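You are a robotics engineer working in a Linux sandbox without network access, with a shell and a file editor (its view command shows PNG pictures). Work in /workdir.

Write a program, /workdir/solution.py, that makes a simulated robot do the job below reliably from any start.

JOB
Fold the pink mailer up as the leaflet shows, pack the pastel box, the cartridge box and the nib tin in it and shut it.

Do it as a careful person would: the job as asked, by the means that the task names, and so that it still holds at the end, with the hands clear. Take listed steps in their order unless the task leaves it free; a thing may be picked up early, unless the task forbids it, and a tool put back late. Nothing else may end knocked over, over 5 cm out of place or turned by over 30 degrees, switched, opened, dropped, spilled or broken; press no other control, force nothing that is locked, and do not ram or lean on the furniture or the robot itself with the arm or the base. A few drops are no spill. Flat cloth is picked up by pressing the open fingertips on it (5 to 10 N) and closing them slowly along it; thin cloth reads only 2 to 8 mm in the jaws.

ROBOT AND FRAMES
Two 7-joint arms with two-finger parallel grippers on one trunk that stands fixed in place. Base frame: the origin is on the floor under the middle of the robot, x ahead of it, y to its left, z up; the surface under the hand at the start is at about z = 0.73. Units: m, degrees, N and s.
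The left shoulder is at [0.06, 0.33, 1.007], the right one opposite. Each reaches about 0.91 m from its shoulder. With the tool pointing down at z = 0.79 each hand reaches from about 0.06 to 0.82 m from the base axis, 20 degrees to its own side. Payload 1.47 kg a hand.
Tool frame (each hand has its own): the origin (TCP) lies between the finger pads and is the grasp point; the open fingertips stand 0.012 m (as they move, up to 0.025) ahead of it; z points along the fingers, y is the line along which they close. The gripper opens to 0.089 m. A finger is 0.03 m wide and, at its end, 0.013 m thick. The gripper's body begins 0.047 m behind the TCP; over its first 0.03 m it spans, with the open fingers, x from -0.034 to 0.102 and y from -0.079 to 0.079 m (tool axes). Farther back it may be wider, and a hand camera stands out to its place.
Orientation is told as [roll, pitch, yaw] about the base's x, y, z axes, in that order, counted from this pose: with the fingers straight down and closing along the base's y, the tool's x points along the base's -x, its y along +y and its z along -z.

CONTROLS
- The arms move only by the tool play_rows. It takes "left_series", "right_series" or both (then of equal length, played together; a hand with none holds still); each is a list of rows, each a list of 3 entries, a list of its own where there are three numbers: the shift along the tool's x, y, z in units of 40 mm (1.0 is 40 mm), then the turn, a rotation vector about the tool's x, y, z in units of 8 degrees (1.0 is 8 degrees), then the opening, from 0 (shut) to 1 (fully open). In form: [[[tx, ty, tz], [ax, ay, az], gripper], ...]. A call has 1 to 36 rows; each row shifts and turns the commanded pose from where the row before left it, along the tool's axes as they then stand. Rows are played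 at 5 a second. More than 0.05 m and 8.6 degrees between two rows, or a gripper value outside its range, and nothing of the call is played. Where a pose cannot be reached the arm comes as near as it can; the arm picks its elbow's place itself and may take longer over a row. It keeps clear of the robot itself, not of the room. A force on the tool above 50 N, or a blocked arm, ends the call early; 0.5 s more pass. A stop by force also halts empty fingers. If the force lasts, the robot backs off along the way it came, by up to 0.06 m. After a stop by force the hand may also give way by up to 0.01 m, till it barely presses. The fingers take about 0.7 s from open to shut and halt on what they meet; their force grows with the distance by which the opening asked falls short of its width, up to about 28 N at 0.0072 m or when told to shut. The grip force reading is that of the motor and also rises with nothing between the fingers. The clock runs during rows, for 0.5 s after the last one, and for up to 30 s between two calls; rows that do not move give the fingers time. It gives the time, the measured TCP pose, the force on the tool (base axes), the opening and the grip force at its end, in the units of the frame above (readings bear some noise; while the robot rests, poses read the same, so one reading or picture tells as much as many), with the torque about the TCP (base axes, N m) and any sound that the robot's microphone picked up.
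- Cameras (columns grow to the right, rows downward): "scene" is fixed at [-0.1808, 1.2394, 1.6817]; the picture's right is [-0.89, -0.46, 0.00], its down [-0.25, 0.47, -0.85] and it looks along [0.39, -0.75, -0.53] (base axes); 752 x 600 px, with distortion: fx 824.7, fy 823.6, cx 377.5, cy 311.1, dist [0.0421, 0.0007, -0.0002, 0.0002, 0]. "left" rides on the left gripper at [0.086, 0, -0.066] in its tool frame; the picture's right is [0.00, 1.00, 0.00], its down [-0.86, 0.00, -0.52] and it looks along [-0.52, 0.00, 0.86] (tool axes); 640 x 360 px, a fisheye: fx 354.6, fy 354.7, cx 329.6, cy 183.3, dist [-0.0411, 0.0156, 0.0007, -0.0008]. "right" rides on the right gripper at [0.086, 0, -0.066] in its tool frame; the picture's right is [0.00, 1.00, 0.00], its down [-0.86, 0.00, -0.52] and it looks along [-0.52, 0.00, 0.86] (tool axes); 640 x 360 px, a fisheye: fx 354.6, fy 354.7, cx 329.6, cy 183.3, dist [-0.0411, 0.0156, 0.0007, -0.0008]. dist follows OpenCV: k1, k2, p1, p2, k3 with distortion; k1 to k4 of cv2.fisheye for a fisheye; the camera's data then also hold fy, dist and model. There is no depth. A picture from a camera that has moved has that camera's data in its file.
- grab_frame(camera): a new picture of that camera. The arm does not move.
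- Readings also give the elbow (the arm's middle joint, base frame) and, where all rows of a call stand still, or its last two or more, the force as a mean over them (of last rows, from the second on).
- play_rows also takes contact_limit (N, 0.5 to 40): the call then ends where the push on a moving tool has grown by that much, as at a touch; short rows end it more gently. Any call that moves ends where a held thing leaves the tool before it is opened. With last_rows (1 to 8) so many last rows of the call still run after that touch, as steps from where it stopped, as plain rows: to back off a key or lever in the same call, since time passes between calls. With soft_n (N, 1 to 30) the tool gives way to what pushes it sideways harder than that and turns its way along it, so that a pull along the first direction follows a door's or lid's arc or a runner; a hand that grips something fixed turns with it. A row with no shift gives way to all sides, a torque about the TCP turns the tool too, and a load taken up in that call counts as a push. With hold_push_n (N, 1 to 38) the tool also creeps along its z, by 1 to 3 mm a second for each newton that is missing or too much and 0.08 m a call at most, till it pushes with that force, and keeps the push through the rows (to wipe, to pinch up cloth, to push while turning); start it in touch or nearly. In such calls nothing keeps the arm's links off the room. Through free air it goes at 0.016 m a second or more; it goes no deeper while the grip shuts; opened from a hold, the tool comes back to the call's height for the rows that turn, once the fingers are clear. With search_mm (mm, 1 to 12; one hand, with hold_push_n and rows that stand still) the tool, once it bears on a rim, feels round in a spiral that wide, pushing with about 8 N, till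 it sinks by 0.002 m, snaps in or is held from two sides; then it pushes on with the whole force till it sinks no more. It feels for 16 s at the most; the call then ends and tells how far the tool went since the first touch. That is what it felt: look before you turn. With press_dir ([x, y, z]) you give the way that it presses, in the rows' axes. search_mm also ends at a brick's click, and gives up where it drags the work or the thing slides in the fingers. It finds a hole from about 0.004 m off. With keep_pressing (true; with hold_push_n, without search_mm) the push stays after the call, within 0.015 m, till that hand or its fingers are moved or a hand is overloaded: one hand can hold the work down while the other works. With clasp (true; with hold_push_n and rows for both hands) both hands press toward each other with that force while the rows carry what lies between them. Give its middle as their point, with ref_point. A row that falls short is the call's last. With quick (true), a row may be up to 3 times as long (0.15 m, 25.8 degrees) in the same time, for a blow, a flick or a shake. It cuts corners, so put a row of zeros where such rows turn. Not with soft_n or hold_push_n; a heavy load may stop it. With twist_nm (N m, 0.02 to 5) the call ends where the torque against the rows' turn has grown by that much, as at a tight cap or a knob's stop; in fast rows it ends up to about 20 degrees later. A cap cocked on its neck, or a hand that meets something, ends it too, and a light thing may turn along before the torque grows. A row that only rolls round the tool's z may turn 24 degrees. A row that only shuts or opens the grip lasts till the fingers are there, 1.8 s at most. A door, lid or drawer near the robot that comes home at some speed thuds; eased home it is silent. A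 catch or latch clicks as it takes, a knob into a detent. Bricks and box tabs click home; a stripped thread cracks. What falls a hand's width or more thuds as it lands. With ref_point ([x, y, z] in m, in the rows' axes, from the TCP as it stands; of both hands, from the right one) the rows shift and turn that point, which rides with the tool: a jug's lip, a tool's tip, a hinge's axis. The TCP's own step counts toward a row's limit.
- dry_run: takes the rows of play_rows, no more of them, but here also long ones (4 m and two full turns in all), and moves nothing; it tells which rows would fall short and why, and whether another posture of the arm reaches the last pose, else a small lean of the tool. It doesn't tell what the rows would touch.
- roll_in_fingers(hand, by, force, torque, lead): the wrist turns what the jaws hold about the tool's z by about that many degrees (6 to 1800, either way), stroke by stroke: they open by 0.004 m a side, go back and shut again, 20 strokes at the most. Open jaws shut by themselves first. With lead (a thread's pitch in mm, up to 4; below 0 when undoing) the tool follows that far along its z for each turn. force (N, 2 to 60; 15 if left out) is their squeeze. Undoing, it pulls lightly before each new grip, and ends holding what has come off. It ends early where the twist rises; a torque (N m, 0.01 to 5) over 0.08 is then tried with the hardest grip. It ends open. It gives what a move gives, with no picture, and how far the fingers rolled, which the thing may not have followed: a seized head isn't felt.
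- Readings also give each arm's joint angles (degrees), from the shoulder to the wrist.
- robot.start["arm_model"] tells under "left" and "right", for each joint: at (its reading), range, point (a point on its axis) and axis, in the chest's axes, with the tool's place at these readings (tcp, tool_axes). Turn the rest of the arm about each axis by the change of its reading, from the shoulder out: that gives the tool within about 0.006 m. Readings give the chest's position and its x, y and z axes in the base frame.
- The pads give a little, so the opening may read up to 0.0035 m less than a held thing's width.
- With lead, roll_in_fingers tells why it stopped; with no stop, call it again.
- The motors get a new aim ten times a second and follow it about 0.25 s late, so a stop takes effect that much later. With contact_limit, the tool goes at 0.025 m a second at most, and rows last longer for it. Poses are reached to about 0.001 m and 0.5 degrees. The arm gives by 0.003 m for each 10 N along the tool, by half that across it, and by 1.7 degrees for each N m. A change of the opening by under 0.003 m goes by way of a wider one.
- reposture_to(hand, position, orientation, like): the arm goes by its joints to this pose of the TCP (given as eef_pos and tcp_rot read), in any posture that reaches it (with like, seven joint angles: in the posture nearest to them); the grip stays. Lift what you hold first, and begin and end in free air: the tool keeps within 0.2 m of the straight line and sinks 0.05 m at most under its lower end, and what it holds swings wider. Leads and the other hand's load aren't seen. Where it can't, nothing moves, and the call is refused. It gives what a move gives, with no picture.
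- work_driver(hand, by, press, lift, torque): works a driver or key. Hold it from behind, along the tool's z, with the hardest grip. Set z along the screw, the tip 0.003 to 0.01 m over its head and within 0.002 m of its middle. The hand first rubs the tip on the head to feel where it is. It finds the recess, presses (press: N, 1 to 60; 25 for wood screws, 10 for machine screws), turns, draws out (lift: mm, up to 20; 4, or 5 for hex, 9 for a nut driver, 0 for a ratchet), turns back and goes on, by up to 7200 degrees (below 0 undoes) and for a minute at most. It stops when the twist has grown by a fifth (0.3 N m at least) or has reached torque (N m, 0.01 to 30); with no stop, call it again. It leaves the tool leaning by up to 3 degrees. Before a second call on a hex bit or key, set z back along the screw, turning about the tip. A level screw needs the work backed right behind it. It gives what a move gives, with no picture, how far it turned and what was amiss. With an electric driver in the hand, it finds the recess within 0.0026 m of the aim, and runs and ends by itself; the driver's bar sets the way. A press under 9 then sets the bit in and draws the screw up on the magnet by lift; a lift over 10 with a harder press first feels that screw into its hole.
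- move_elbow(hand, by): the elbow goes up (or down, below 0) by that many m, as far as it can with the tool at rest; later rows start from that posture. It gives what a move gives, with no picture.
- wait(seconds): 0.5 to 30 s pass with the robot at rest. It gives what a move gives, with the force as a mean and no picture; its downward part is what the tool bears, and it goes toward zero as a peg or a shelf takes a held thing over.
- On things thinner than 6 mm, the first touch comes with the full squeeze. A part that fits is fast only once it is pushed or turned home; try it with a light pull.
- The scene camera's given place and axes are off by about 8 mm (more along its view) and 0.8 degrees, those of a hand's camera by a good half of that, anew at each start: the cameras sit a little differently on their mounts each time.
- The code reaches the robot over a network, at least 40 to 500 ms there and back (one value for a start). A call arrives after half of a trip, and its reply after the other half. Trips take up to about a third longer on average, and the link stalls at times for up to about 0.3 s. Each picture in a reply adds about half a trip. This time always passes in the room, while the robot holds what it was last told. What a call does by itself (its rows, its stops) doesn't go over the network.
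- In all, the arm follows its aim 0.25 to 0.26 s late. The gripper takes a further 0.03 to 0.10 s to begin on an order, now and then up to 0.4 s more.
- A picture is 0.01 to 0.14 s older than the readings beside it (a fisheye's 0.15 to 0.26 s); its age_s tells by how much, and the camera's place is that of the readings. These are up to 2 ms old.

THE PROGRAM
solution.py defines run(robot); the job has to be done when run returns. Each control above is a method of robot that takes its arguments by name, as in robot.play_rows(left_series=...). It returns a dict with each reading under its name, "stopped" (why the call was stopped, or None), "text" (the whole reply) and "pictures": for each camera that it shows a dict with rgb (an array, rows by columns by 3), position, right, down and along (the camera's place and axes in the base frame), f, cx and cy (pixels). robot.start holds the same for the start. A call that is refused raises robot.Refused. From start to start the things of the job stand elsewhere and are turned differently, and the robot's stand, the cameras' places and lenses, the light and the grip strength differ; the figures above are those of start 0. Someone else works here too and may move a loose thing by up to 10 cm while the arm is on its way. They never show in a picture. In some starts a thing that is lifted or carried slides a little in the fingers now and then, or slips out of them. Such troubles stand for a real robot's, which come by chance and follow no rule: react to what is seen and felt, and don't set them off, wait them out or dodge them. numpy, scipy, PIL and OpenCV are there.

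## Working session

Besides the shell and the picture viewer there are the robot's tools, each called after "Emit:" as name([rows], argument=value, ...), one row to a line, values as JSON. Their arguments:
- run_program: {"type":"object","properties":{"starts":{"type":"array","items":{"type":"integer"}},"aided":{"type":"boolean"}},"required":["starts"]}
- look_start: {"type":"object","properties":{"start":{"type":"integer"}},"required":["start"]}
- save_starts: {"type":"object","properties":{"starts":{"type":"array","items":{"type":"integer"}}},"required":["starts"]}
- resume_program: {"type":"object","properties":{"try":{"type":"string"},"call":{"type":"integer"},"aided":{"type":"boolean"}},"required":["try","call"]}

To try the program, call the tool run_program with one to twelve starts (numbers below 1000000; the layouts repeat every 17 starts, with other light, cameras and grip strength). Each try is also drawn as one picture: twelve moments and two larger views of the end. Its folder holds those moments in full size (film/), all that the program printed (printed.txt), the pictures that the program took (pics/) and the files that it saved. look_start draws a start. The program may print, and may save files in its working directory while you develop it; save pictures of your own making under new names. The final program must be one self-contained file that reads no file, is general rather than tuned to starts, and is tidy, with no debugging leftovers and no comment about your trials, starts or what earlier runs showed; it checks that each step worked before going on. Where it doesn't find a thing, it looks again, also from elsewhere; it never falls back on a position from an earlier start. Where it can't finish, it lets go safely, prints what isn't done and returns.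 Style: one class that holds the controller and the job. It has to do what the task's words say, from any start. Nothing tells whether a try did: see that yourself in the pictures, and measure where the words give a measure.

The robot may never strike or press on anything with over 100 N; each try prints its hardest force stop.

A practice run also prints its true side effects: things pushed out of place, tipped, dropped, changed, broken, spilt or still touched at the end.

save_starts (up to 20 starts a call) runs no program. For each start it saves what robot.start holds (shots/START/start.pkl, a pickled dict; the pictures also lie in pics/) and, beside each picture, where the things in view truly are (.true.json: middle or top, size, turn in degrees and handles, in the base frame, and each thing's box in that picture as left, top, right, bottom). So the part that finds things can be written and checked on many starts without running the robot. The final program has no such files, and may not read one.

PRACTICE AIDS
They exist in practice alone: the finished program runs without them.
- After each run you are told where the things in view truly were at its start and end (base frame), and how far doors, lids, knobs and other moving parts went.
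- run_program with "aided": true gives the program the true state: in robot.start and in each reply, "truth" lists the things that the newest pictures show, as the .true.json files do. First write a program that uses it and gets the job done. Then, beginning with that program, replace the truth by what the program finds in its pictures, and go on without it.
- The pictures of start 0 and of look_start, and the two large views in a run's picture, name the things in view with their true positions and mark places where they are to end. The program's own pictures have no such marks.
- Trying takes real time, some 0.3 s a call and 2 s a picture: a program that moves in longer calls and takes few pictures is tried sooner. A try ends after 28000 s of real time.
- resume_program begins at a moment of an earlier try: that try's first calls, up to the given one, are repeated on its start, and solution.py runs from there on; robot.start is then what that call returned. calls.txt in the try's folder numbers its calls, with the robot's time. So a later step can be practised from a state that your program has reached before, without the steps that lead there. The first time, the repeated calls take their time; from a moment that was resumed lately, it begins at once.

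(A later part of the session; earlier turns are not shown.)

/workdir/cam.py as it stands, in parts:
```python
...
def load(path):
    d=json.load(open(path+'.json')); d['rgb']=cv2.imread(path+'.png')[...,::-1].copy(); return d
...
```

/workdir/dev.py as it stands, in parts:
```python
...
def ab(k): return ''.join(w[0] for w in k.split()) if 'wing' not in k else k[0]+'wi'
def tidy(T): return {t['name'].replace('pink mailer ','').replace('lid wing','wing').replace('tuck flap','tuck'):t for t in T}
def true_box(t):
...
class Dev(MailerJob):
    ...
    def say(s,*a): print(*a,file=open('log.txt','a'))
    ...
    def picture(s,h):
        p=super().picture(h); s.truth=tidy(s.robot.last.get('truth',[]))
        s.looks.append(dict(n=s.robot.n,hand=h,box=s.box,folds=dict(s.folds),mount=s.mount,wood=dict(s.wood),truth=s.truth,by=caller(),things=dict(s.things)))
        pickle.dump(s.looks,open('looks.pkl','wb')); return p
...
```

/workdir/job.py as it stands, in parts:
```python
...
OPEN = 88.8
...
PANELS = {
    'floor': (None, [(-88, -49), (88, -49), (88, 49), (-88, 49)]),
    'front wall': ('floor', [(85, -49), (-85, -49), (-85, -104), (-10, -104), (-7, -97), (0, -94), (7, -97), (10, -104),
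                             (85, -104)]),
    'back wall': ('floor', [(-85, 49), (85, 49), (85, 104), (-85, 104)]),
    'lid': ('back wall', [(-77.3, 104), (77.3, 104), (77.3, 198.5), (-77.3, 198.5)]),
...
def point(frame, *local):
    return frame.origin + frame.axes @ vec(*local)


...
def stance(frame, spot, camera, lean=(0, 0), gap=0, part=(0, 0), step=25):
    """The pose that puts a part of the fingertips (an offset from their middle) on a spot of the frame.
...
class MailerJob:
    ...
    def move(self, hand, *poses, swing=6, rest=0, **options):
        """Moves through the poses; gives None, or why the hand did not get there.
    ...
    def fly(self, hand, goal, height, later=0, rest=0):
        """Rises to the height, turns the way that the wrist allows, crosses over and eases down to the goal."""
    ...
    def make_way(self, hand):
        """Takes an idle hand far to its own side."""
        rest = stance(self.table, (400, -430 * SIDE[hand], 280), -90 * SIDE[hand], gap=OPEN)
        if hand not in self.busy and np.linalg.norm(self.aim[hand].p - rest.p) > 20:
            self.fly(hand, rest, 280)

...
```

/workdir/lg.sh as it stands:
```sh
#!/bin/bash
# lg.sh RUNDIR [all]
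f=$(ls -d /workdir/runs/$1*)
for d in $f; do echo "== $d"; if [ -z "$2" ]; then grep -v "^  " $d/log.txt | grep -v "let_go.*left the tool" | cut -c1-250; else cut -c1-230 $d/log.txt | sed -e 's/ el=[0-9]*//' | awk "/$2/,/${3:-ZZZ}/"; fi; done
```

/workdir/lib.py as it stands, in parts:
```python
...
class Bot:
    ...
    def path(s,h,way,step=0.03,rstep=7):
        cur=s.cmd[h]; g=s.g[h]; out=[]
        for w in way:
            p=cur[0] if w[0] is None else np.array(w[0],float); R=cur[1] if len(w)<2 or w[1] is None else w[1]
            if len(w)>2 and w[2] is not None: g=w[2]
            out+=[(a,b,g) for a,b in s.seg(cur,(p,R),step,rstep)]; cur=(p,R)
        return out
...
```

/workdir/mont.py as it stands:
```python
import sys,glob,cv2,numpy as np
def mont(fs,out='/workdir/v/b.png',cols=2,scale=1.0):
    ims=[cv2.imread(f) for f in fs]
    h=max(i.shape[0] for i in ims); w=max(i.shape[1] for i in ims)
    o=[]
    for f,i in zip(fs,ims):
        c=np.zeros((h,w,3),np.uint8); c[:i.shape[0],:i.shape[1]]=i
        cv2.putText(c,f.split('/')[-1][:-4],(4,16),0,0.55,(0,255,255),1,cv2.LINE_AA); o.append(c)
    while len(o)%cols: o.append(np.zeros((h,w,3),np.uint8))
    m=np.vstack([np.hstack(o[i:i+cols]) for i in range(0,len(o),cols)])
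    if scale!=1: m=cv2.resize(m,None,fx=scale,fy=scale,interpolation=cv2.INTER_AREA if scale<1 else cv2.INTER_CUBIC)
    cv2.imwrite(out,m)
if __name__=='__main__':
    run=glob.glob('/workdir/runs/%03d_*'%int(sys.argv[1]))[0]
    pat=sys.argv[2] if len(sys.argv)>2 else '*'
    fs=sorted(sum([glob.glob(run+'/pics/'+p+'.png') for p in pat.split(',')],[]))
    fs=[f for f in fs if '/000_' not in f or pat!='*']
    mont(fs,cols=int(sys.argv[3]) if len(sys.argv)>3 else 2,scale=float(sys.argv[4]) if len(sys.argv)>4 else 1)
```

View /workdir/runs/117_start0/film.png

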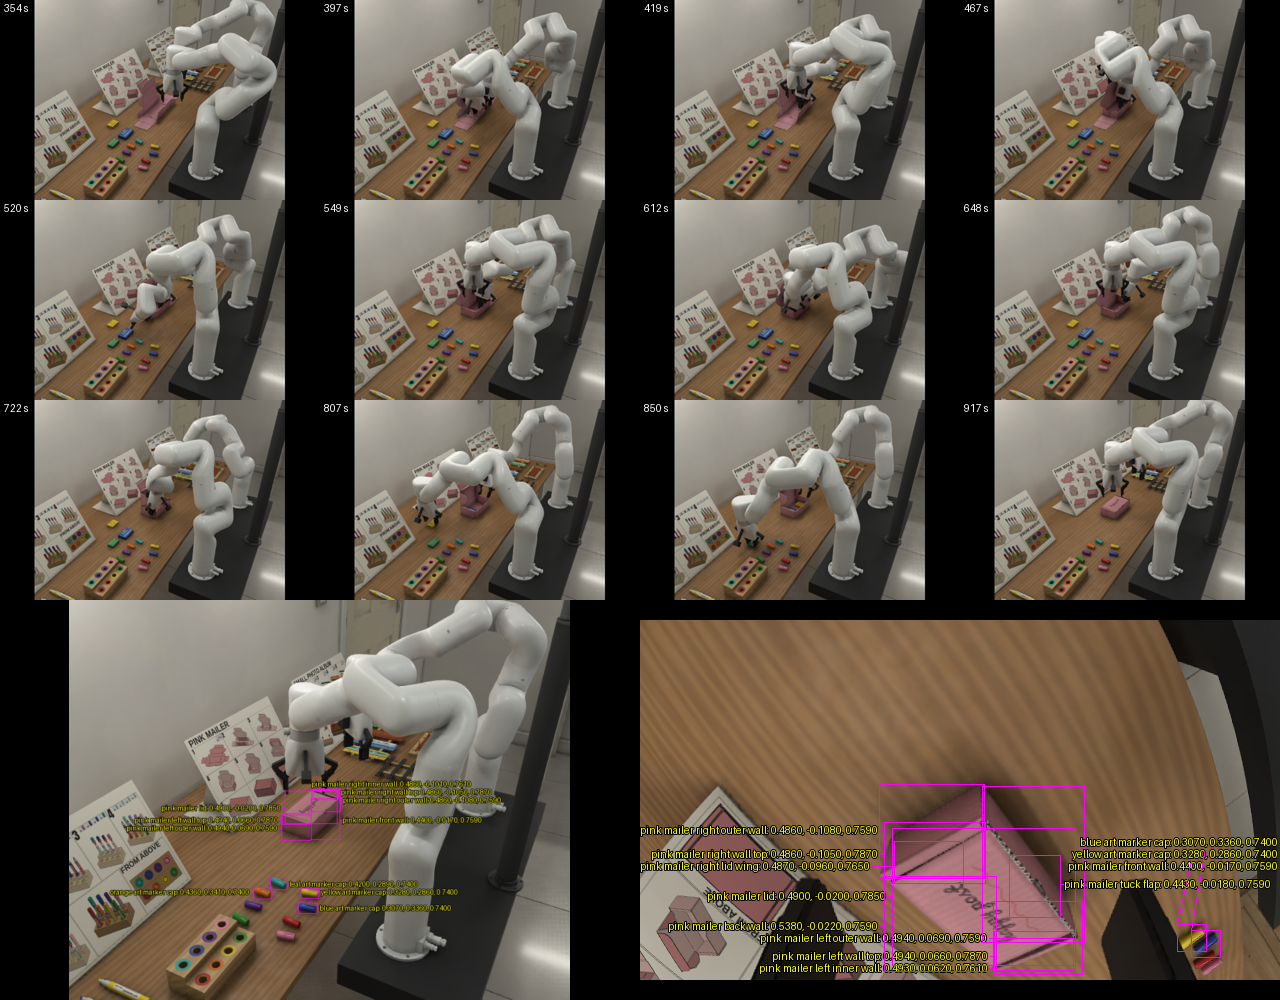

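```bash
cd /workdir; cp job.py job_v3.py; ./lg.sh 112_start5 | cut -c1-200 | head -70; ./lg.sh 112_start16 | cut -c1-200 | head -50
```

```text
== /workdir/runs/112_start5
SEE 12 r calibrate:541<survey:560 [ 654.7 -178.6 -120.3] err [-0.5  0.7 -0. ] q=0.99/0.4 
THING 12 pastel box survey:562<prepare:1225 [518.4  42.  145.6] 0.92 ([0.519, 0.044, 0.739], 146.0, 0)
THING 12 cartridge box survey:562<prepare:1225 [691.6 157.5  72.3] 0.97 ([0.692, 0.157, 0.738], 72.0, 0)
THING 12 nib tin survey:562<prepare:1225 [610.8  35.6  85.6] 0.88 ([0.61, 0.038, 0.738], 89.0, 0)
THING 15 cartridge box pick:671<park:709 [693.1 157.8  72.2] 0.97 ([0.692, 0.157, 0.738], 72.0, 0)
THING 23 cartridge box park:712<clear_site:702 [717.3 218.4  90.3] 0.98 ([0.718, 0.22, 0.738], -90.0, 0)
THING 25 nib tin pick:671<park:709 [611.   36.   88.8] 0.88 ([0.61, 0.038, 0.738], 89.0, 0)
THING 33 nib tin park:712<clear_site:702 [736.  305.8  88.2] 0.88 ([0.737, 0.305, 0.738], -90.0, 0)
THING 35 pastel box pick:671<park:709 [518.1  43.4 145.7] 0.96 ([0.519, 0.044, 0.739], 146.0, 0)
THING 43 pastel box park:712<clear_site:702 [735.3 400.   90.5] 0.94 ([0.737, 0.398, 0.739], 90.0, 0)
!  44 left fly:377<make_way:593 left hand out of reach, approached as far as the arm can: row 4 (row 4: the arm is stretched; short by 0.025 m and 0.0 degrees)
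PUSH ('right', 14, np.float64(82.0)) [ 648.7  -84.4 -164.7]
!  50 left fly:377<make_way:593 left hand out of reach, approached as far as the arm can: row 1 (row 1: the arm is stretched; short by 0.02 m and 0.0 degrees)
SEE 52 r track_blank:767<place_blank:760 [ 619.4  -88.3 -130.3] err [-0.8  0.2 -0.2] q=0.99/0.2 
PUSH ('left', 35, np.float64(82.0)) [ 575.8 -188.3  -96.8]
SEE 61 r track_blank:767<place_blank:760 [ 594.6 -185.5 -115.2] err [-0.7 -0.  -0.2] q=0.99/0.2 
PUSH ('right', 62, np.float64(128.0)) [525.7 -88.4 -99.6]
SEE 67 r track_blank:767<place_blank:760 [ 604.1  -18.2 -127.9] err [-0.5  0.7 -0.2] q=0.99/0.2 
PUSH ('left', 35, np.float64(128.0)) [ 570.3 -181.6  -75.5]
SEE 76 r track_blank:767<place_blank:760 [ 587.3 -116.7 -113.4] err [-0.5  0.4 -0.2] q=0.99/0.2 
PUSH ('right', 62, np.float64(154.0)) [497.7  -5.1 -94.6]
SEE 82 r track_blank:767<place_blank:760 [ 586.2   49.4 -125.9] err [-0.5  0.6 -0.2] q=0.98/0.2 
PUSH ('left', 9, np.float64(62.0)) [ 520.5    9.8 -102.8]
SEE 90 r track_blank:767<place_blank:760 [ 496.1   39.5 -116.9] err [-0.7  0.2 -0.1] q=0.98/0.3 
PUSH ('right', 58, np.float64(28.0)) [ 491.6   58.9 -106.2]
SEE 98 l track_blank:767<place_blank:760 [ 522.2   95.4 -119.9] err [-1.1  0.4  0.1] q=0.98/0.3 
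PUSH ('left', 7, np.float64(62.0)) [ 466.4   45.9 -102.3]
SEE 105 l track_blank:767<place_blank:760 [ 454.3   64.4 -111.5] err [-0.5  0.3 -0.1] q=0.96/0.3 
!  Traceback (most recent call last):
RuntimeError: no push brings the blank to the front of the table

== /workdir/runs/112_start16
SEE 12 r calibrate:541<survey:560 [ 565.  -213.7   47.2] err [-0.6 -0.3 -0.2] q=0.98/0.3 
THING 12 pastel box survey:562<prepare:1225 [330.9 118.1 135.9] 0.96 ([0.329, 0.118, 0.739], 135.0, 0)
THING 12 cartridge box survey:562<prepare:1225 [ 319.6 -175.6   38. ] 0.95 ([0.315, -0.177, 0.738], 33.0, 0)
THING 12 nib tin survey:562<prepare:1225 [510.7 168.  152.9] 0.94 ([0.509, 0.168, 0.738], 154.0, 0)
THING 15 nib tin pick:671<park:709 [506.  169.4 154.3] 0.90 ([0.509, 0.168, 0.738], 154.0, 0)
THING 23 nib tin park:712<clear_site:702 [537.5 258.1  89.8] 0.90 ([0.538, 0.254, 0.738], 90.0, 0)
THING 25 pastel box pick:671<park:709 [326.3 119.2 135. ] 0.97 ([0.329, 0.118, 0.739], 135.0, 0)
THING 33 pastel box park:712<clear_site:702 [533.9 351.   90.2] 0.96 ([0.534, 0.347, 0.739], 90.0, 0)
THING 35 cartridge box pick:671<park:709 [ 314.5 -178.9   33.3] 0.95 ([0.315, -0.177, 0.738], 33.0, 0)
THING 43 cartridge box park:712<clear_site:702 [629.7 222.   89.9] 0.97 ([0.63, 0.22, 0.738], -90.0, 0)
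!  46 right push_blank:835<place_blank:759 stopped in row 7 (right hand): the force on the tool passed its limit at 50 N (the readings are from after the stop); the commanded pose is now the measured 
!  48 right push_blank:838<place_blank:759 stopped in row 26 (right hand): the force on the tool passed its limit at 50 N (the readings are from after the stop); the commanded pose is now the measured
PUSH ('right', 81, np.float64(182.0)) [433.  -79.8  -3.3]
SEE 52 r track_blank:767<place_blank:760 [ 530.6 -232.5   40.9] err [ 0.8  0.2 -0.1] q=0.99/0.3 
!  56 right press:402<push_blank:836 stopped in row 3 (right hand): the force on the tool passed its limit at 50 N (the readings are from after the stop); the commanded pose is now the measured one
PUSH ('right', 19, np.float64(154.0)) [468.9 -90.2 -45.1]
SEE 61 r track_blank:767<place_blank:760 [ 538.9 -240.    44.5] err [ 0.1 -0.1  0.1] q=0.99/0.3 
!  66 right push_blank:838<place_blank:759 stopped in row 10 (right hand): the force on the tool passed its limit at 50 N (the readings are from after the stop); the commanded pose is now the measured
!  67 right push_blank:840<place_blank:759 stopped in row 10 (right hand): the force on the tool passed its limit at 50 N (the readings are from after the stop); the commanded pose is now the measured
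PUSH ('right', 21, np.float64(154.0)) [ 489.  -104.6  -27.5]
SEE 69 r track_blank:767<place_blank:760 [495.6 -87.   14.3] err [ 0.2  0.8 -0.6] q=0.99/0.2 
!  73 right push_blank:838<place_blank:759 stopped in row 24 (right hand): the force on the tool passed its limit at 50 N (the readings are from after the stop); the commanded pose is now the measured
PUSH ('right', 72, np.float64(154.0)) [ 361.3 -146.3  -93.7]
SEE 78 r track_blank:767<place_blank:760 [ 453.9 -242.2  -78.4] err [ -38.1   54.8 -111.6] q=0.24/0.8 
SEE 90 r calibrate:541<track_blank:769 [ 514.2 -272.5   32.7] err [-0.8 -0.  -0.4] q=0.99/0.3 
PUSH ('right', 81, np.float64(182.0)) [ 420.  -109.8  -17.8]
SEE 100 r track_blank:767<place_blank:760 [ 454.3 -116.6    4.5] err [ 0.4  0.7 -0.4] q=0.99/0.2 
!  102 right push_blank:835<place_blank:759 stopped in row 7 (right hand): the force on the tool passed its limit at 50 N (the readings are from after the stop); the commanded pose is now the measured
!  103 right press:402<push_blank:836 stopped in row 4 (right hand): the force on the tool passed its limit at 50 N (the readings are from after the stop); the commanded pose is now the measured one
PUSH ('right', 21, np.float64(62.0)) [452.4 -55.2 -24.5]
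SEE 107 r track_blank:767<place_blank:760 [ 455.4 -112.6    5.9] err [-0.2  0.5 -0.2] q=0.99/0.2 
!  112 right push_blank:838<place_blank:759 stopped in row 14 (right hand): the force on the tool passed its limit at 50 N (the readings are from after the stop); the commanded pose is now the measure
PUSH ('right', 14, np.float64(82.0)) [ 382.9 -173.1  -38.5]
SEE 115 r track_blank:767<place_blank:760 [ 455.5 -155.2   11.1] err [ 0.4  0.7 -0. ] q=0.99/0.2 
!  119 right push_blank:838<place_blank:759 stopped in row 4 (right hand): the force on the tool passed its limit at 50 N (the readings are from after the stop); the commanded pose is now the measured
!  120 right push_blank:840<place_blank:759 stopped in row 17 (right hand): the force on the tool passed its limit at 50 N (the readings are from after the stop); the commanded pose is now the measure
PUSH ('right', 19, np.float64(82.0)) [434.5 -69.3 -34.7]
SEE 122 r track_blank:767<place_blank:760 [ 454.4 -128.     4.5] err [-0.7  0.2 -0.2] q=1.00/0.2 
!  125 right push_blank:838<place_blank:759 stopped in row 31 (right hand): the force on the tool passed its limit at 50 N (the readings are from after the stop); the commanded pose is now the measure
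PUSH ('right', 14, np.float64(82.0)) [ 380.5 -186.7  -39.8]
SEE 128 r track_blank:767<place_blank:760 [ 453.8 -182.4   10.3] err [-0.2  0.1 -0.1] q=0.99/0.2 
PUSH ('right', 81, np.float64(154.0)) [421.5 -25.1 -32.4]
SEE 139 l track_blank:767<place_blank:760 [475.8 -47.6 -10.5] err [ 0.7 -1.  -0.2] q=0.99/0.2 
!  143 right push_blank:838<place_blank:759 stopped in row 30 (right hand): the force on the tool passed its limit at 50 N (the readings are from after the stop); the commanded pose is now the measure
!  144 right push_blank:840<place_blank:759 stopped in row 16 (right hand): the force on the tool passed its limit at 50 N (the readings are from after the stop); the commanded pose is now the measure
PUSH ('right', 14, np.float64(104.0)) [363.3 -83.  -66.8]
SEE 146 r track_blank:767<place_blank:760 [ 448.5  -33.5 -135.2] err [ -19.8   43.5 -129.4] q=0.26/0.7 
SEE 158 r calibrate:541<track_blank:769 [461.7 -80.8  -6.3] err [ 0.7 -0.3 -0.2] q=0.99/0.3 
PUSH ('right', 12, np.float64(128.0)) [ 314.7 -107.1  -70.7]
```

```bash
cd /workdir; ./lg.sh 112_start16 '^  44 ' 'SEE 61' | cut -c1-200; ./lg.sh 112_start5 '^  44 ' 'SEE 67' | cut -c1-200; python3 - <<'E'
import pickle
for r in ('112_start5','112_start16','112_start7'):
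    L=pickle.load(open(f'runs/{r}/looks.pkl','rb'))
    for l in L[:30:2]:
        t=l['truth']; m=t.get('pink mailer')
        if m: print(r,l['n'],m['centre'],m['yaw'],m.get('tilt'),{k[:11]:(round(v['centre'][2]*1000),v['now']) for k,v in t.items() if k in('lid','tuck','front wall','left inner wall','right inner wall','left wing','right wing')})
print(t['pink mailer'])
E
```

```text
== /workdir/runs/112_start16
  44 l t=106 fly:377<make_way:593 tip=[358.8 558.1 278.3] err=[-1.3 -0.4 -1.5] F=[-0.   0.4  0.1] gap=88.3 q=[-47, -27, 26, 131, 12, 74, 63] oF=[-0.2 -0.  -0.1]
  45 r t=110 fly:377<push_blank:834 tip=[ -44.1 -123.9   18.6] err=[ 0.9  0.8 -1.4] F=[ 0.4  0.8 -0.5] gap=0.0 q=[4, 33, -5, 105, 4, 42, -50] oF=[-0.8 -0.2  0.1]
!  46 right push_blank:835<place_blank:759 stopped in row 7 (right hand): the force on the tool passed its limit at 50 N (the readings are from after the stop); the commanded pose is now the measured 
  46 r t=112 push_blank:835<place_blank:759 tip=[ -44.3 -124.5    3.3] err=[0. 0. 0.] F=[-0.2  0.9  3.6] gap=0.0 q=[4, 35, -4, 105, 4, 40, -50] oF=[-0.4  0.6  0.3]
  47 r t=114 press:402<push_blank:836 tip=[ -43.8 -126.     3.2] err=[ 0.5 -1.4  0.9] F=[-1.   0.9  4.8] gap=0.0 q=[4, 35, -4, 105, 4, 40, -50] oF=[ 0.2 -0.1 -0.1]
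!  48 right push_blank:838<place_blank:759 stopped in row 26 (right hand): the force on the tool passed its limit at 50 N (the readings are from after the stop); the commanded pose is now the measured
  48 r t=120 push_blank:838<place_blank:759 tip=[-100.1   -4.4    3.5] err=[0. 0. 0.] F=[ 0.3 -0.5  0.3] gap=0.0 q=[14, 17, -9, 135, 5, 28, -24] oF=[-0.4 -0.5 -0.1]
  49 r t=128 push_blank:840<place_blank:759 tip=[-107.4  133.6    2.8] err=[ 1.8 -2.7  2.5] F=[ 0.7 -4.6  7.5] gap=0.0 q=[30, 6, -9, 153, 2, 21, 21] oF=[-0.2 -0.4  0.8]
  50 r t=130 push_blank:840<place_blank:759 tip=[-109.   147.9   23.5] err=[ 1.2 -0.5 -1.5] F=[-0.2 -0.6 -0.2] gap=0.0 q=[31, 1, -8, 154, 1, 26, 26] oF=[-0.6  0.8 -0.1]
PUSH ('right', 81, np.float64(182.0)) [433.  -79.8  -3.3]
  51 r t=135 fly:377<overlook:587 tip=[  7.6 -40.5 289.6] err=[ 2.4  0.3 -2.6] F=[ 0.1  0.2 -0. ] gap=88.8 q=[20, -9, 8, 116, 1, 73, 118] oF=[0.  0.1 0.1]
SEE 52 r track_blank:767<place_blank:760 [ 530.6 -232.5   40.9] err [ 0.8  0.2 -0.1] q=0.99/0.3 
  53 r t=142 fly:377<push_blank:834 tip=[-155.2  -67.1   18.4] err=[-0.2  0.1 -1.6] F=[-0.8  0.2 -0.6] gap=0.0 q=[18, 10, -25, 143, 9, 28, -56] oF=[-0.2  0.2  0.9]
  54 r t=144 push_blank:835<place_blank:759 tip=[-153.7  -69.1    2.9] err=[ 1.7 -2.6  5.9] F=[-3.5  0.9 15.4] gap=0.0 q=[17, 13, -23, 143, 13, 25, -58] oF=[-0.2 -0.6  0.1]
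  55 r t=146 press:402<push_blank:836 tip=[-153.8  -69.1    3.1] err=[ 1.6 -2.5  3.1] F=[-1.2 -0.8 11. ] gap=0.0 q=[17, 13, -24, 143, 12, 25, -58] oF=[ 0.2 -0.2 -0.1]
!  56 right press:402<push_blank:836 stopped in row 3 (right hand): the force on the tool passed its limit at 50 N (the readings are from after the stop); the commanded pose is now the measured one
  56 r t=147 press:402<push_blank:836 tip=[-154.4  -67.9    3.4] err=[0. 0. 0.] F=[-2.1 -0.   8. ] gap=0.0 q=[17, 13, -24, 143, 12, 26, -58] oF=[ 0.2 -0.4  0.1]
  57 r t=155 push_blank:838<place_blank:759 tip=[-151.6  138.8    2.4] err=[-1.1 -0.4 -1. ] F=[0.  0.  0.1] gap=0.0 q=[33, -5, -13, 167, -4, 18, 26] oF=[-0.5  1.2 -0.7]
  58 r t=163 push_blank:838<place_blank:759 tip=[-20.5 286.4   1.9] err=[-0.2 -1.4 -1.5] F=[-0.1 -0.1 -0.5] gap=0.0 q=[48, 12, 1, 143, 0, 25, 94] oF=[ 0.4 -0.6  0. ]
  59 r t=164 push_blank:840<place_blank:759 tip=[-26.9 291.8  24.6] err=[-1.5 -0.7 -0.4] F=[ 0.6 -0.  -0.4] gap=0.0 q=[48, 8, 1, 144, 0, 28, 94] oF=[0.2 0.5 0. ]
PUSH ('right', 19, np.float64(154.0)) [468.9 -90.2 -45.1]
  60 r t=168 fly:377<overlook:587 tip=[ 62.  -16.1 291. ] err=[-1.7 -1.6 -1.3] F=[ 0.3  0.1 -0.2] gap=88.9 q=[34, 0, -11, 106, 0, 74, 112] oF=[ 0.  -0.   0.1]
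SEE 61 r track_blank:767<place_blank:760 [ 538.9 -240.    44.5] err [ 0.1 -0.1  0.1] q=0.99/0.3 
== /workdir/runs/112_start5
  44 l t=91 fly:377<make_way:593 tip=[-541.4 -221.8  255.9] err=[0. 0. 0.] F=[ 0.1  0.1 -0.5] gap=89.0 q=[-11, 58, 24, 25, -20, 98, -91] oF=[ 0.3  0.1 -0.1]
  45 r t=94 fly:377<push_blank:834 tip=[155.2  67.5  20.2] err=[0.3 0.4 0.2] F=[ 0.5  0.3 -0.5] gap=0.0 q=[10, 35, -13, 102, 11, 44, -68] oF=[-0.4 -0.  -0.2]
  46 r t=96 push_blank:835<place_blank:759 tip=[154.9  67.3  -0.2] err=[-0.4  0.9  2.8] F=[ 1.2 -0.6  4.8] gap=0.0 q=[9, 37, -12, 103, 11, 41, -68] oF=[ 0.1  0.1 -0.2]
  47 r t=98 press:402<push_blank:836 tip=[154.9  67.3  -0.2] err=[-0.4  0.9  3.3] F=[ 0.9 -1.3  5.3] gap=0.0 q=[9, 37, -12, 103, 11, 41, -68] oF=[-0.3  0.2 -0.1]
  48 r t=105 push_blank:838<place_blank:759 tip=[  66.7 -108.8    2.6] err=[0.9 5.1 6.1] F=[ 4.   3.9 13.4] gap=0.0 q=[38, 26, -20, 124, 16, 33, -8] oF=[0.7 0.  0.1]
  49 r t=106 push_blank:840<place_blank:759 tip=[  73.3 -113.2   24.5] err=[ 1.9  0.1 -0.5] F=[-0.  -0.1  0.4] gap=0.0 q=[39, 22, -22, 125, 14, 36, -8] oF=[ 0.2  0.3 -0.2]
PUSH ('right', 14, np.float64(82.0)) [ 648.7  -84.4 -164.7]
!  50 left fly:377<make_way:593 left hand out of reach, approached as far as the arm can: row 1 (row 1: the arm is stretched; short by 0.02 m and 0.0 degrees)
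  50 l t=107 fly:377<make_way:593 tip=[-211.5 -445.2  260. ] err=[0. 0. 0.] F=[-0.1  0.2  0.1] gap=89.0 q=[-11, 58, 25, 24, -21, 100, -91] oF=[ 0.1 -0.3 -0.6]
  51 r t=111 fly:377<overlook:587 tip=[ 45.1 134.6 291.2] err=[ 0.1  0.7 -1.1] F=[-0.6  0.3 -0. ] gap=88.9 q=[36, 27, -36, 76, 16, 82, 91] oF=[-0.  -0.1  0.1]
SEE 52 r track_blank:767<place_blank:760 [ 619.4  -88.3 -130.3] err [-0.8  0.2 -0.2] q=0.99/0.2 
  53 r t=115 fly:377<make_way:593 tip=[402.4  52.5 278.9] err=[-0.  -1.3 -1.2] F=[ 0.6  0.1 -0. ] gap=88.9 q=[32, -33, -38, 131, -20, 77, 93] oF=[ 0.3  0.1 -0. ]
  54 l t=119 fly:377<push_blank:834 tip=[-152.9  -68.    19.1] err=[ 2.1 -0.6 -0.9] F=[ 1.  -0.3 -0.2] gap=0.0 q=[8, 53, 22, 74, -21, 57, -96] oF=[0.1 0.3 0.7]
  55 l t=121 push_blank:835<place_blank:759 tip=[-153.4  -67.9    0.1] err=[1.4 0.1 3.1] F=[-1.2 -0.6  3.8] gap=0.0 q=[8, 54, 22, 74, -22, 55, -96] oF=[-0.7 -0.1 -0.7]
  56 l t=122 press:402<push_blank:836 tip=[-153.4  -67.9   -0. ] err=[1.4 0.1 3.9] F=[-0.2 -1.3  5.6] gap=0.0 q=[8, 54, 22, 74, -22, 55, -96] oF=[-0.1  0.1 -0.2]
  57 l t=129 push_blank:838<place_blank:759 tip=[ 13.8 -96.9  -0.1] err=[-1.7  0.2  3.8] F=[-4.7 -1.   9. ] gap=0.0 q=[23, 42, 17, 95, -17, 45, -49] oF=[-0.5 -0.7 -0.6]
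  58 l t=130 push_blank:840<place_blank:759 tip=[  16.6 -103.1   24. ] err=[ 2.4 -0.7 -1. ] F=[ 0.3 -0.   0. ] gap=0.0 q=[22, 39, 18, 96, -16, 47, -50] oF=[-0.5 -0.  -0.2]
PUSH ('left', 35, np.float64(82.0)) [ 575.8 -188.3  -96.8]
  59 l t=135 fly:377<make_way:593 tip=[-593.  -249.   278.1] err=[ 0.3 -1.5 -1.8] F=[-0.9 -0.1  0.1] gap=88.5 q=[-17, -24, 0, 132, 0, 73, 73] oF=[ 0.2 -0.  -0.2]
  60 r t=138 fly:377<overlook:587 tip=[ 90.4  60.1 290.2] err=[ 1.   0.5 -2.1] F=[-0.5  0.5  0.2] gap=88.9 q=[38, 23, -43, 83, 16, 80, 85] oF=[ 0.1 -0.1 -0.2]
SEE 61 r track_blank:767<place_blank:760 [ 594.6 -185.5 -115.2] err [-0.7 -0.  -0.2] q=0.99/0.2 
  62 r t=143 fly:377<push_blank:834 tip=[105.4 206.7  17.9] err=[ 1.8 -0.4 -2.1] F=[-0.2 -0.1  0.7] gap=0.1 q=[4, 55, -11, 67, 10, 59, -73] oF=[0.2 0.8 0. ]
  63 r t=145 push_blank:835<place_blank:759 tip=[105.3 206.7  -0.3] err=[1.3 0.4 2.7] F=[ 0.2 -0.4  5.1] gap=0.1 q=[3, 57, -11, 67, 10, 57, -73] oF=[-0.6  0.1  0.4]
  64 r t=151 push_blank:838<place_blank:759 tip=[-21.5 114.8   2. ] err=[1.3 2.9 5. ] F=[2.4 2.9 7.7] gap=0.1 q=[16, 52, -8, 76, 8, 52, -74] oF=[ 0.3  0.4 -0.1]
  65 r t=153 push_blank:840<place_blank:759 tip=[-19.  117.3  23.3] err=[ 0.3  0.1 -1.7] F=[ 0.   0.1 -0.3] gap=0.1 q=[15, 50, -8, 75, 7, 55, -74] oF=[-0.4  0.5  0.4]
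PUSH ('right', 62, np.float64(128.0)) [525.7 -88.4 -99.6]
  66 r t=157 fly:377<overlook:587 tip=[ 89.5  63.6 290.7] err=[ 0.7 -0.4 -1.5] F=[-0.3 -0.1 -0. ] gap=88.8 q=[43, 12, -32, 93, 7, 77, 101] oF=[-0.1  0.1  0.1]
SEE 67 r track_blank:767<place_blank:760 [ 604.1  -18.2 -127.9] err [-0.5  0.7 -0.2] q=0.99/0.2 
112_start5 3 [0.643, -0.199, 0.733] -115.0 1 {'front wall': (733, 0.1), 'right inner': (731, 0.1)}
112_start5 7 [0.65, -0.185, 0.733] -118.0 1 {'right inner': (732, 0.1), 'front wall': (733, 0.1)}
112_start5 11 [0.654, -0.179, 0.733] -120.0 1 {'right inner': (731, 0.1), 'front wall': (733, 0.1)}
112_start5 15 [0.65, -0.178, 0.733] -119.0 1 {'left inner ': (734, -0.2)}
112_start5 25 [0.646, -0.175, 0.733] -119.0 1 {'left inner ': (734, -0.2), 'front wall': (733, 0.1)}
112_start5 35 [0.648, -0.174, 0.733] -119.0 1 {'front wall': (733, 0.1), 'left inner ': (734, -0.2)}
112_start5 52 [0.619, -0.089, 0.733] -130.0 1 {'right wing': (732, 0.9), 'lid': (733, 0.2)}
112_start5 67 [0.603, -0.018, 0.733] -128.0 1 {'right inner': (732, 0.1), 'right wing': (732, 0.9), 'lid': (733, 0.2)}
112_start5 82 [0.586, 0.049, 0.733] -126.0 1 {'right inner': (732, 0.1), 'right wing': (732, 0.9), 'lid': (733, 0.2)}
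112_start5 98 [0.521, 0.095, 0.733] -120.0 1 {'front wall': (733, -0.0)}
112_start16 3 [0.559, -0.193, 0.733] 47.0 1 {'left wing': (732, 0.4), 'left inner ': (732, 0.2), 'tuck': (732, 0.4), 'lid': (731, 0.3)}
112_start16 7 [0.563, -0.206, 0.733] 47.0 1 {'left inner ': (733, 0.1), 'front wall': (734, -0.1), 'left wing': (732, 0.5), 'right wing': (732, 0.5), 'lid': (732, 0.3)}
112_start16 11 [0.565, -0.213, 0.733] 47.0 1 {'front wall': (734, -0.1), 'right wing': (732, 0.5)}
112_start16 15 [0.569, -0.223, 0.733] 48.0 1 {'right wing': (732, 0.5)}
112_start16 25 [0.572, -0.234, 0.732] 49.0 1 {'tuck': (732, 0.4), 'right wing': (732, 0.5)}
112_start16 35 [0.574, -0.243, 0.733] 49.0 1 {'left wing': (732, 0.7), 'tuck': (732, 0.4), 'lid': (732, 0.2), 'right wing': (732, 0.5), 'left inner ': (732, 0.2)}
112_start16 52 [0.53, -0.233, 0.732] 41.0 1 {'lid': (732, 0.1), 'tuck': (732, 0.4), 'right wing': (732, 0.6), 'left wing': (732, 0.1)}
112_start16 69 [0.496, -0.088, 0.732] 15.0 1 {'front wall': (734, -0.1)}
112_start16 81 [0.516, -0.269, 0.732] 33.0 1 {'left wing': (732, 0.8), 'left inner ': (733, 0.2), 'lid': (732, 0.1), 'tuck': (732, 0.3)}
112_start16 85 [0.515, -0.271, 0.733] 33.0 1 {'front wall': (734, -0.4), 'lid': (731, 0.1), 'right wing': (732, 0.5)}
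112_start16 89 [0.515, -0.272, 0.732] 33.0 1 {'front wall': (734, -0.4), 'right inner': (733, 0.7), 'right wing': (732, 0.5), 'lid': (732, 0.1)}
112_start16 100 [0.454, -0.117, 0.732] 5.0 1 {'front wall': (734, -0.1)}
112_start16 115 [0.455, -0.156, 0.733] 11.0 1 {'front wall': (734, -0.4)}
112_start16 128 [0.454, -0.182, 0.732] 10.0 1 {'front wall': (734, -0.5), 'left inner ': (732, -0.0)}
112_start16 146 [0.464, -0.079, 0.732] -6.0 1 {'front wall': (734, -0.5)}
112_start7 3 [0.437, -0.103, 0.731] 153.0 0 {'lid': (731, -0.0), 'tuck': (731, -0.0), 'right wing': (731, 0.0), 'left wing': (731, 0.0), 'right inner': (731, -0.0)}
112_start7 7 [0.437, -0.103, 0.731] 153.0 0 {'left wing': (731, 0.0), 'left inner ': (731, -0.0), 'lid': (731, -0.0), 'front wall': (731, 0.0)}
112_start7 11 [0.437, -0.103, 0.731] 153.0 0 {'left inner ': (731, -0.0), 'left wing': (731, 0.0), 'front wall': (731, 0.0), 'lid': (731, -0.0)}
112_start7 15 [0.437, -0.103, 0.731] 153.0 0 {'front wall': (731, 0.0), 'left inner ': (731, -0.0)}
112_start7 25 [0.437, -0.103, 0.731] 153.0 0 {}
112_start7 35 [0.437, -0.103, 0.731] 153.0 0 {'front wall': (731, 0.0), 'right inner': (731, -0.0)}
112_start7 51 [0.323, -0.023, 0.732] -119.0 0 {'right wing': (732, 0.1)}
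112_start7 67 [0.364, -0.017, 0.732] -92.0 0 {}
112_start7 71 [0.364, -0.017, 0.732] -92.0 0 {'right inner': (732, 0.0), 'left inner ': (732, 0.2)}
112_start7 75 [0.364, -0.017, 0.732] -92.0 0 {'left inner ': (732, 0.2), 'right inner': (732, 0.0), 'right wing': (732, -0.0)}
112_start7 79 [0.364, -0.017, 0.732] -92.0 0 {'right wing': (732, -0.0), 'left wing': (732, 0.1), 'left inner ': (732, 0.2), 'right inner': (732, 0.0)}
112_start7 88 [0.364, -0.017, 0.731] -92.0 0 {'front wall': (732, -0.0), 'left inner ': (732, 0.2), 'left wing': (732, 0.1), 'lid': (732, 0.0)}
112_start7 98 [0.366, -0.018, 0.731] -91.0 0 {'front wall': (758, 76.1), 'left inner ': (732, 0.2), 'left wing': (732, 0.1), 'lid': (732, -0.0)}
112_start7 109 [0.44, -0.024, 0.732] -90.0 0 {'right inner': (732, 0.0), 'front wall': (758, 76.2), 'left inner ': (732, 0.2)}
112_start7 135 [0.439, -0.023, 0.732] -91.0 0 {'left inner ': (731, 0.4), 'left wing': (830, 0.2), 'right wing': (830, 0.3), 'front wall': (758, 75.9)}
{'name': 'pink mailer', 'centre': [0.439, -0.023, 0.732], 'size': [0.176, 0.098, 0.003], 'yaw': -91.0, 'tilt': 0, 'foot_top_z': [0.73, 0.733]}
```

```bash
cd /workdir; python3 - <<'E'
import pickle
for r in ('112_start5','112_start16'):
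    L=pickle.load(open(f'runs/{r}/looks.pkl','rb')); T={}
    for l in L[:6]: T.update(l['truth'])
    print(r,{k:(round(v['centre'][2]*1000),v.get('now')) for k,v in T.items() if 'cap' not in k})
E
ls runs/112_start5/pics | grep png | head -12 | tr '\n' ' '; ls runs/112_start16/pics | grep png | head -14 | tr '\n' ' '; python3 - <<'E'
import sys; sys.path.insert(0,'/workdir')
from mont import *
fs=[]
for r in ('112_start5','112_start16'):
    f=sorted(glob.glob(f'/workdir/runs/{r}/pics/*t.png')); f=[x for x in f if '/000_' not in x]; fs+=[f[1],f[3],f[12],f[14]]
mont(fs,cols=2)
E
```

```text
000_left.png 000_right.png 000_scene.png 003_left.png 004_right.png 009_left.png 010_right.png 014_left.png 015_right.png 019_left.png 030_left.png 032_left.png 000_left.png 000_right.png 000_scene.png 004_left.png 005_right.png 009_left.png 010_right.png 015_left.png 016_right.png 020_left.png 031_left.png 033_left.png 044_left.png 047_left.png Traceback (most recent call last):
  File "<stdin>", line 5, in <module>
KeyError: 'centre'
```

View /workdir/v/b.png

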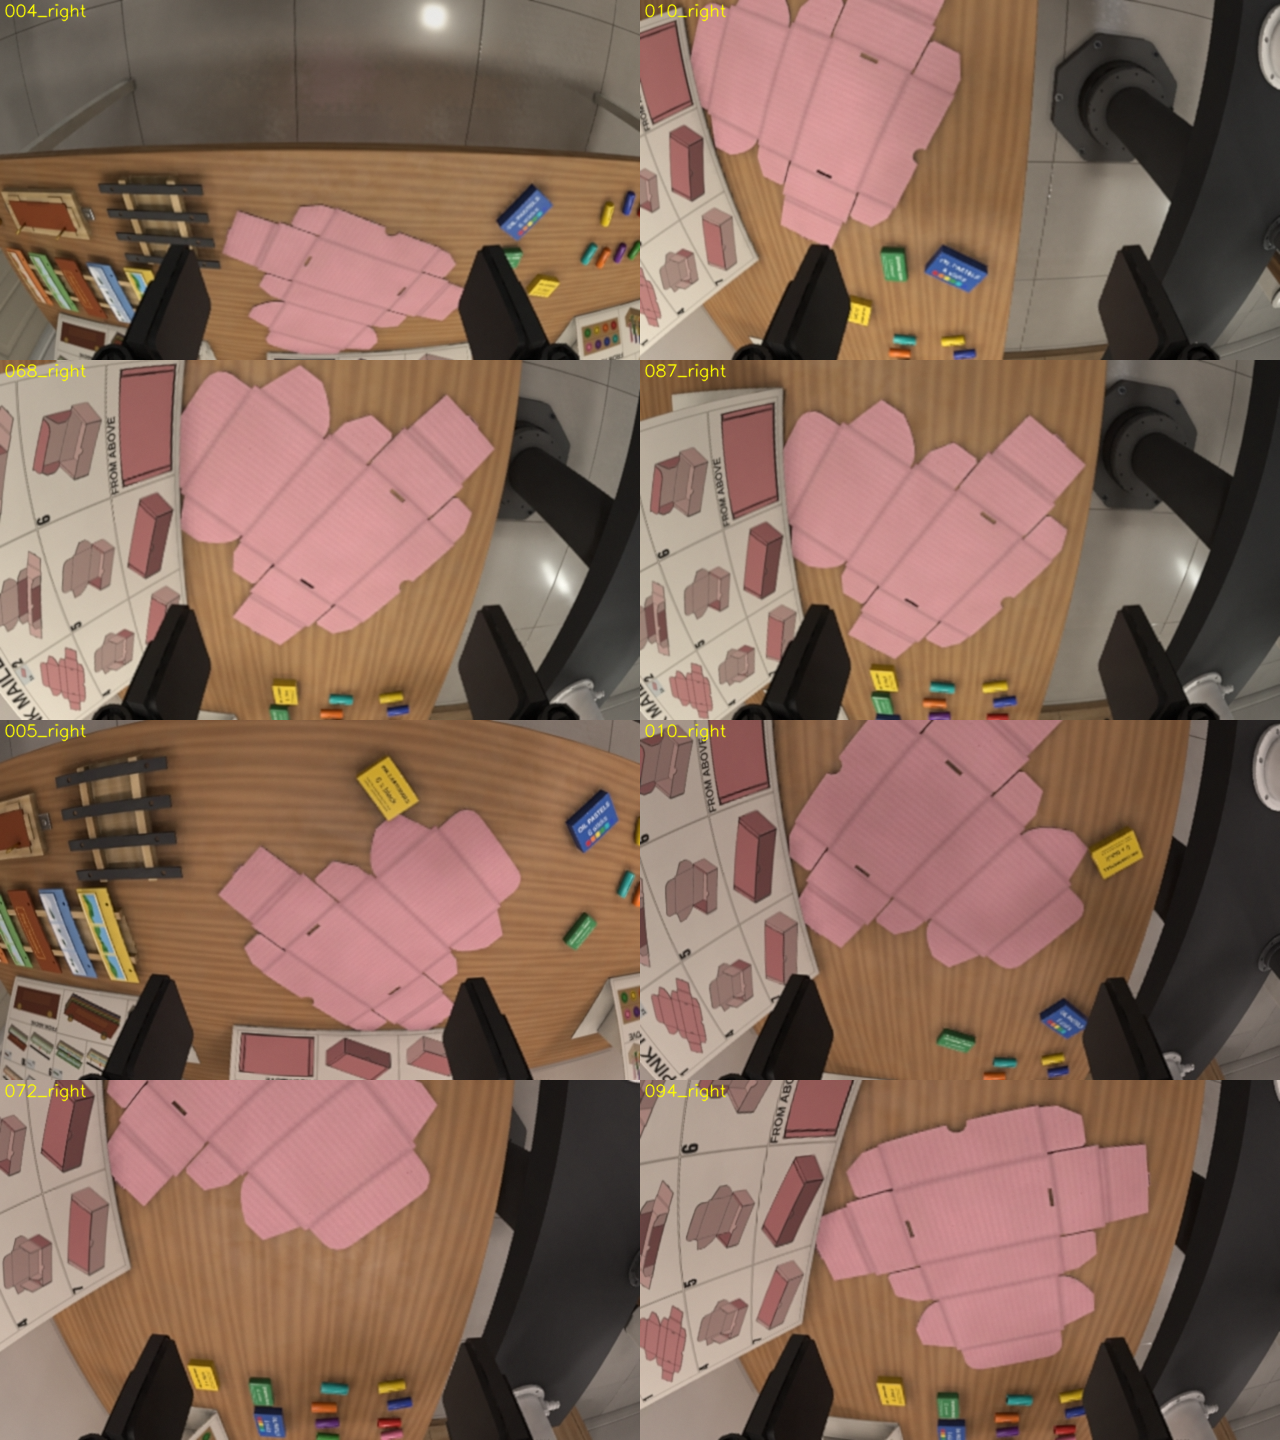

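```bash
cd /workdir; python3 - <<'E'
import pickle,json,glob
for r in ('112_start5','112_start16'):
    L=pickle.load(open(f'runs/{r}/looks.pkl','rb')); T={}
    for l in L[:6]: T.update(l['truth'])
    print(r,{k:([round(1000*x) for x in v.get('centre',v.get('top'))],v.get('now',v.get('size'))) for k,v in T.items() if 'cap' not in k and 'marker' not in k})
for i in range(17):
    T={}
    for f in glob.glob(f'shots/{i}/pics/*.true.json')+glob.glob(f'shots/{i}/*.true.json'):
        d=json.load(open(f)); d=d if isinstance(d,list) else d.get('things',d)
        T.update({t['name']:t for t in d})
    m=T.get('pink mailer',{}); l=T.get('mailer leaflet',{})
    print(i,m.get('centre'),m.get('yaw'),m.get('tilt'),m.get('foot_top_z'),'leaf',l.get('centre'),l.get('yaw'),l.get('size'),{k[12:]:(round(v['centre'][2]*1000),v['now']) for k,v in T.items() if 'now' in v and 'pink' in k and (abs(v['now'])>0.05 or v['centre'][2]>0.7315)})
E
```

```text
112_start5 {'pink mailer': ([654, -179, 733], [0.176, 0.098, 0.003]), 'pastel box': ([519, 44, 739], [0.078, 0.05, 0.018]), 'inside': ([657, -181, 734], [0.132, 0.071]), 'cartridge box': ([692, 157, 738], [0.058, 0.04, 0.017]), 'nib tin': ([610, 38, 738], [0.06, 0.036, 0.017]), 'right front ear': ([536, -233, 732], 1.0), 'front wall': ([588, -140, 733], 0.1), 'right inner wall': ([565, -332, 732], 0.1), 'right wall top': ([580, -306, 731], 0.1), 'album spacer': ([520, -488, 747], [0.17, 0.015, 0.003]), 'right outer wall': ([596, -279, 731], 0.8), 'right back ear': ([665, -308, 732], 1.1), 'left front ear': ([642, -49, 734], -0.1), 'back wall': ([720, -217, 733], -0.1)}
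112_start16 {'pink mailer': ([565, -213, 732], [0.176, 0.098, 0.003]), 'pastel box': ([329, 118, 739], [0.078, 0.05, 0.018]), 'inside': ([562, -211, 734], [0.132, 0.071]), 'cartridge box': ([315, -177, 738], [0.058, 0.04, 0.017]), 'nib tin': ([509, 168, 738], [0.06, 0.036, 0.017]), 'left wing': ([386, -175, 732], 0.5), 'left back ear': ([438, -241, 732], 0.4), 'left inner wall': ([443, -337, 732], 0.1), 'left wall top': ([466, -321, 733], -0.0), 'left outer wall': ([487, -299, 733], -0.1), 'tuck': ([397, -42, 732], 0.4), 'lid': ([452, -104, 731], 0.3), 'back wall': ([509, -161, 732], 1.0), 'left front ear': ([549, -342, 734], -0.1), 'front wall': ([621, -265, 734], -0.1), 'right wing': ([519, -39, 732], 0.5), 'mailer leaflet': ([813, -191, 863], [0.42, 0.193, 0.265]), 'right front ear': ([692, -186, 733], -0.7), 'right outer wall': ([644, -128, 732], 0.1), 'right back ear': ([582, -84, 732], 0.5)}
0 [0.336, -0.126, 0.731] -103.0 0 [0.73, 0.733] leaf [0.752, -0.064, 0.863] -92.0 [0.42, 0.193, 0.265] {}
1 [0.638, -0.341, 0.731] -170.0 0 [0.73, 0.733] leaf None None None {}
2 [0.591, -0.082, 0.731] 137.0 0 [0.73, 0.733] leaf None None None {}
3 [0.592, -0.103, 0.732] 139.0 1 [0.73, 0.735] leaf None None None {'lid': (732, 0.0), 'right lid wing': (732, 0.2), 'tuck flap': (732, 0.1), 'back wall': (732, 0.8), 'right back ear': (732, 0.1), 'left lid wing': (732, 0.3), 'left back ear': (732, 0.2), 'right outer wall': (733, -0.1)}
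4 [0.539, -0.137, 0.731] -76.0 0 [0.73, 0.733] leaf None None None {}
5 [0.637, -0.206, 0.733] -112.0 1 [0.73, 0.735] leaf None None None {'right front ear': (732, 1.0), 'front wall': (733, 0.1), 'right outer wall': (732, 0.9), 'right wall top': (732, 0.1), 'right inner wall': (732, 0.1)}
6 [0.61, -0.076, 0.731] 153.0 0 [0.73, 0.733] leaf None None None {}
7 [0.437, -0.103, 0.731] 153.0 0 [0.73, 0.733] leaf None None None {}
8 [0.353, -0.044, 0.731] -135.0 0 [0.73, 0.733] leaf None None None {}
9 [0.509, -0.265, 0.731] -62.0 0 [0.73, 0.733] leaf None None None {}
10 [0.561, -0.242, 0.731] -81.0 0 [0.73, 0.733] leaf None None None {}
11 [0.565, -0.285, 0.731] -150.0 0 [0.73, 0.733] leaf None None None {}
12 [0.452, -0.256, 0.731] -102.0 0 [0.73, 0.733] leaf None None None {}
13 [0.56, -0.286, 0.731] -166.0 0 [0.73, 0.733] leaf None None None {}
14 [0.468, -0.264, 0.731] -63.0 0 [0.73, 0.733] leaf None None None {}
15 [0.474, -0.134, 0.731] -18.0 0 [0.73, 0.733] leaf None None None {}
16 [0.555, -0.184, 0.733] 45.0 1 [0.73, 0.736] leaf None None None {'left wall top': (733, -0.1), 'left inner wall': (733, 0.2), 'left outer wall': (733, -0.1), 'left front ear': (735, -0.1), 'left back ear': (732, 0.4), 'front wall': (735, -0.1), 'left lid wing': (732, 0.6)}
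```

```bash
cd /workdir; cat > t3.py <<'E'
from dev import *
class T(Dev):
    def true(s,h,tag):
        s.picture(h); t=s.truth; b=true_box(t)
        if b: s.box=b
        m=t.get('pink mailer',{})
        s.say('TRUE',s.robot.n,tag,'t=%.1f'%s.reply['time'],m.get('centre'),m.get('yaw'),m.get('tilt'),m.get('foot_top_z'),{ab(k):(round(v['centre'][2]*1000),v['now']) for k,v in t.items() if k in PANELS and 'now' in v})
    def test(s):
        t=tidy(s.robot.start['truth']); s.box=true_box(t); h='right'
        s.make_way('left')
        def look(tag):
            o=s.box.origin; s.fly(h,stance(s.table,(o[0],o[1]+60,200),-90,gap=OPEN),150,rest=1); s.true(h,tag)
        look('start')
        for x,y in ((0,0),(-70,-35),(70,-35),(70,35),(-70,35)):
            p=point(s.box,x,y,0); P=lambda z,st=25: stance(s.table,(p[0],p[1],z),-90,step=st)
            s.fly(h,P(20),60)
            for z in (8,5,3,0,-4):
                if s.move(h,P(z,3),rest=2): break
            s.move(h,P(6,3),P(30))
            look('pressed %d %d'%(x,y))
E
cat > solution.py <<'E'
import sys; sys.path.insert(0,'/workdir')
from t3 import *
def run(robot):
    T(robot).test()
E
```

```text
(no output)
```

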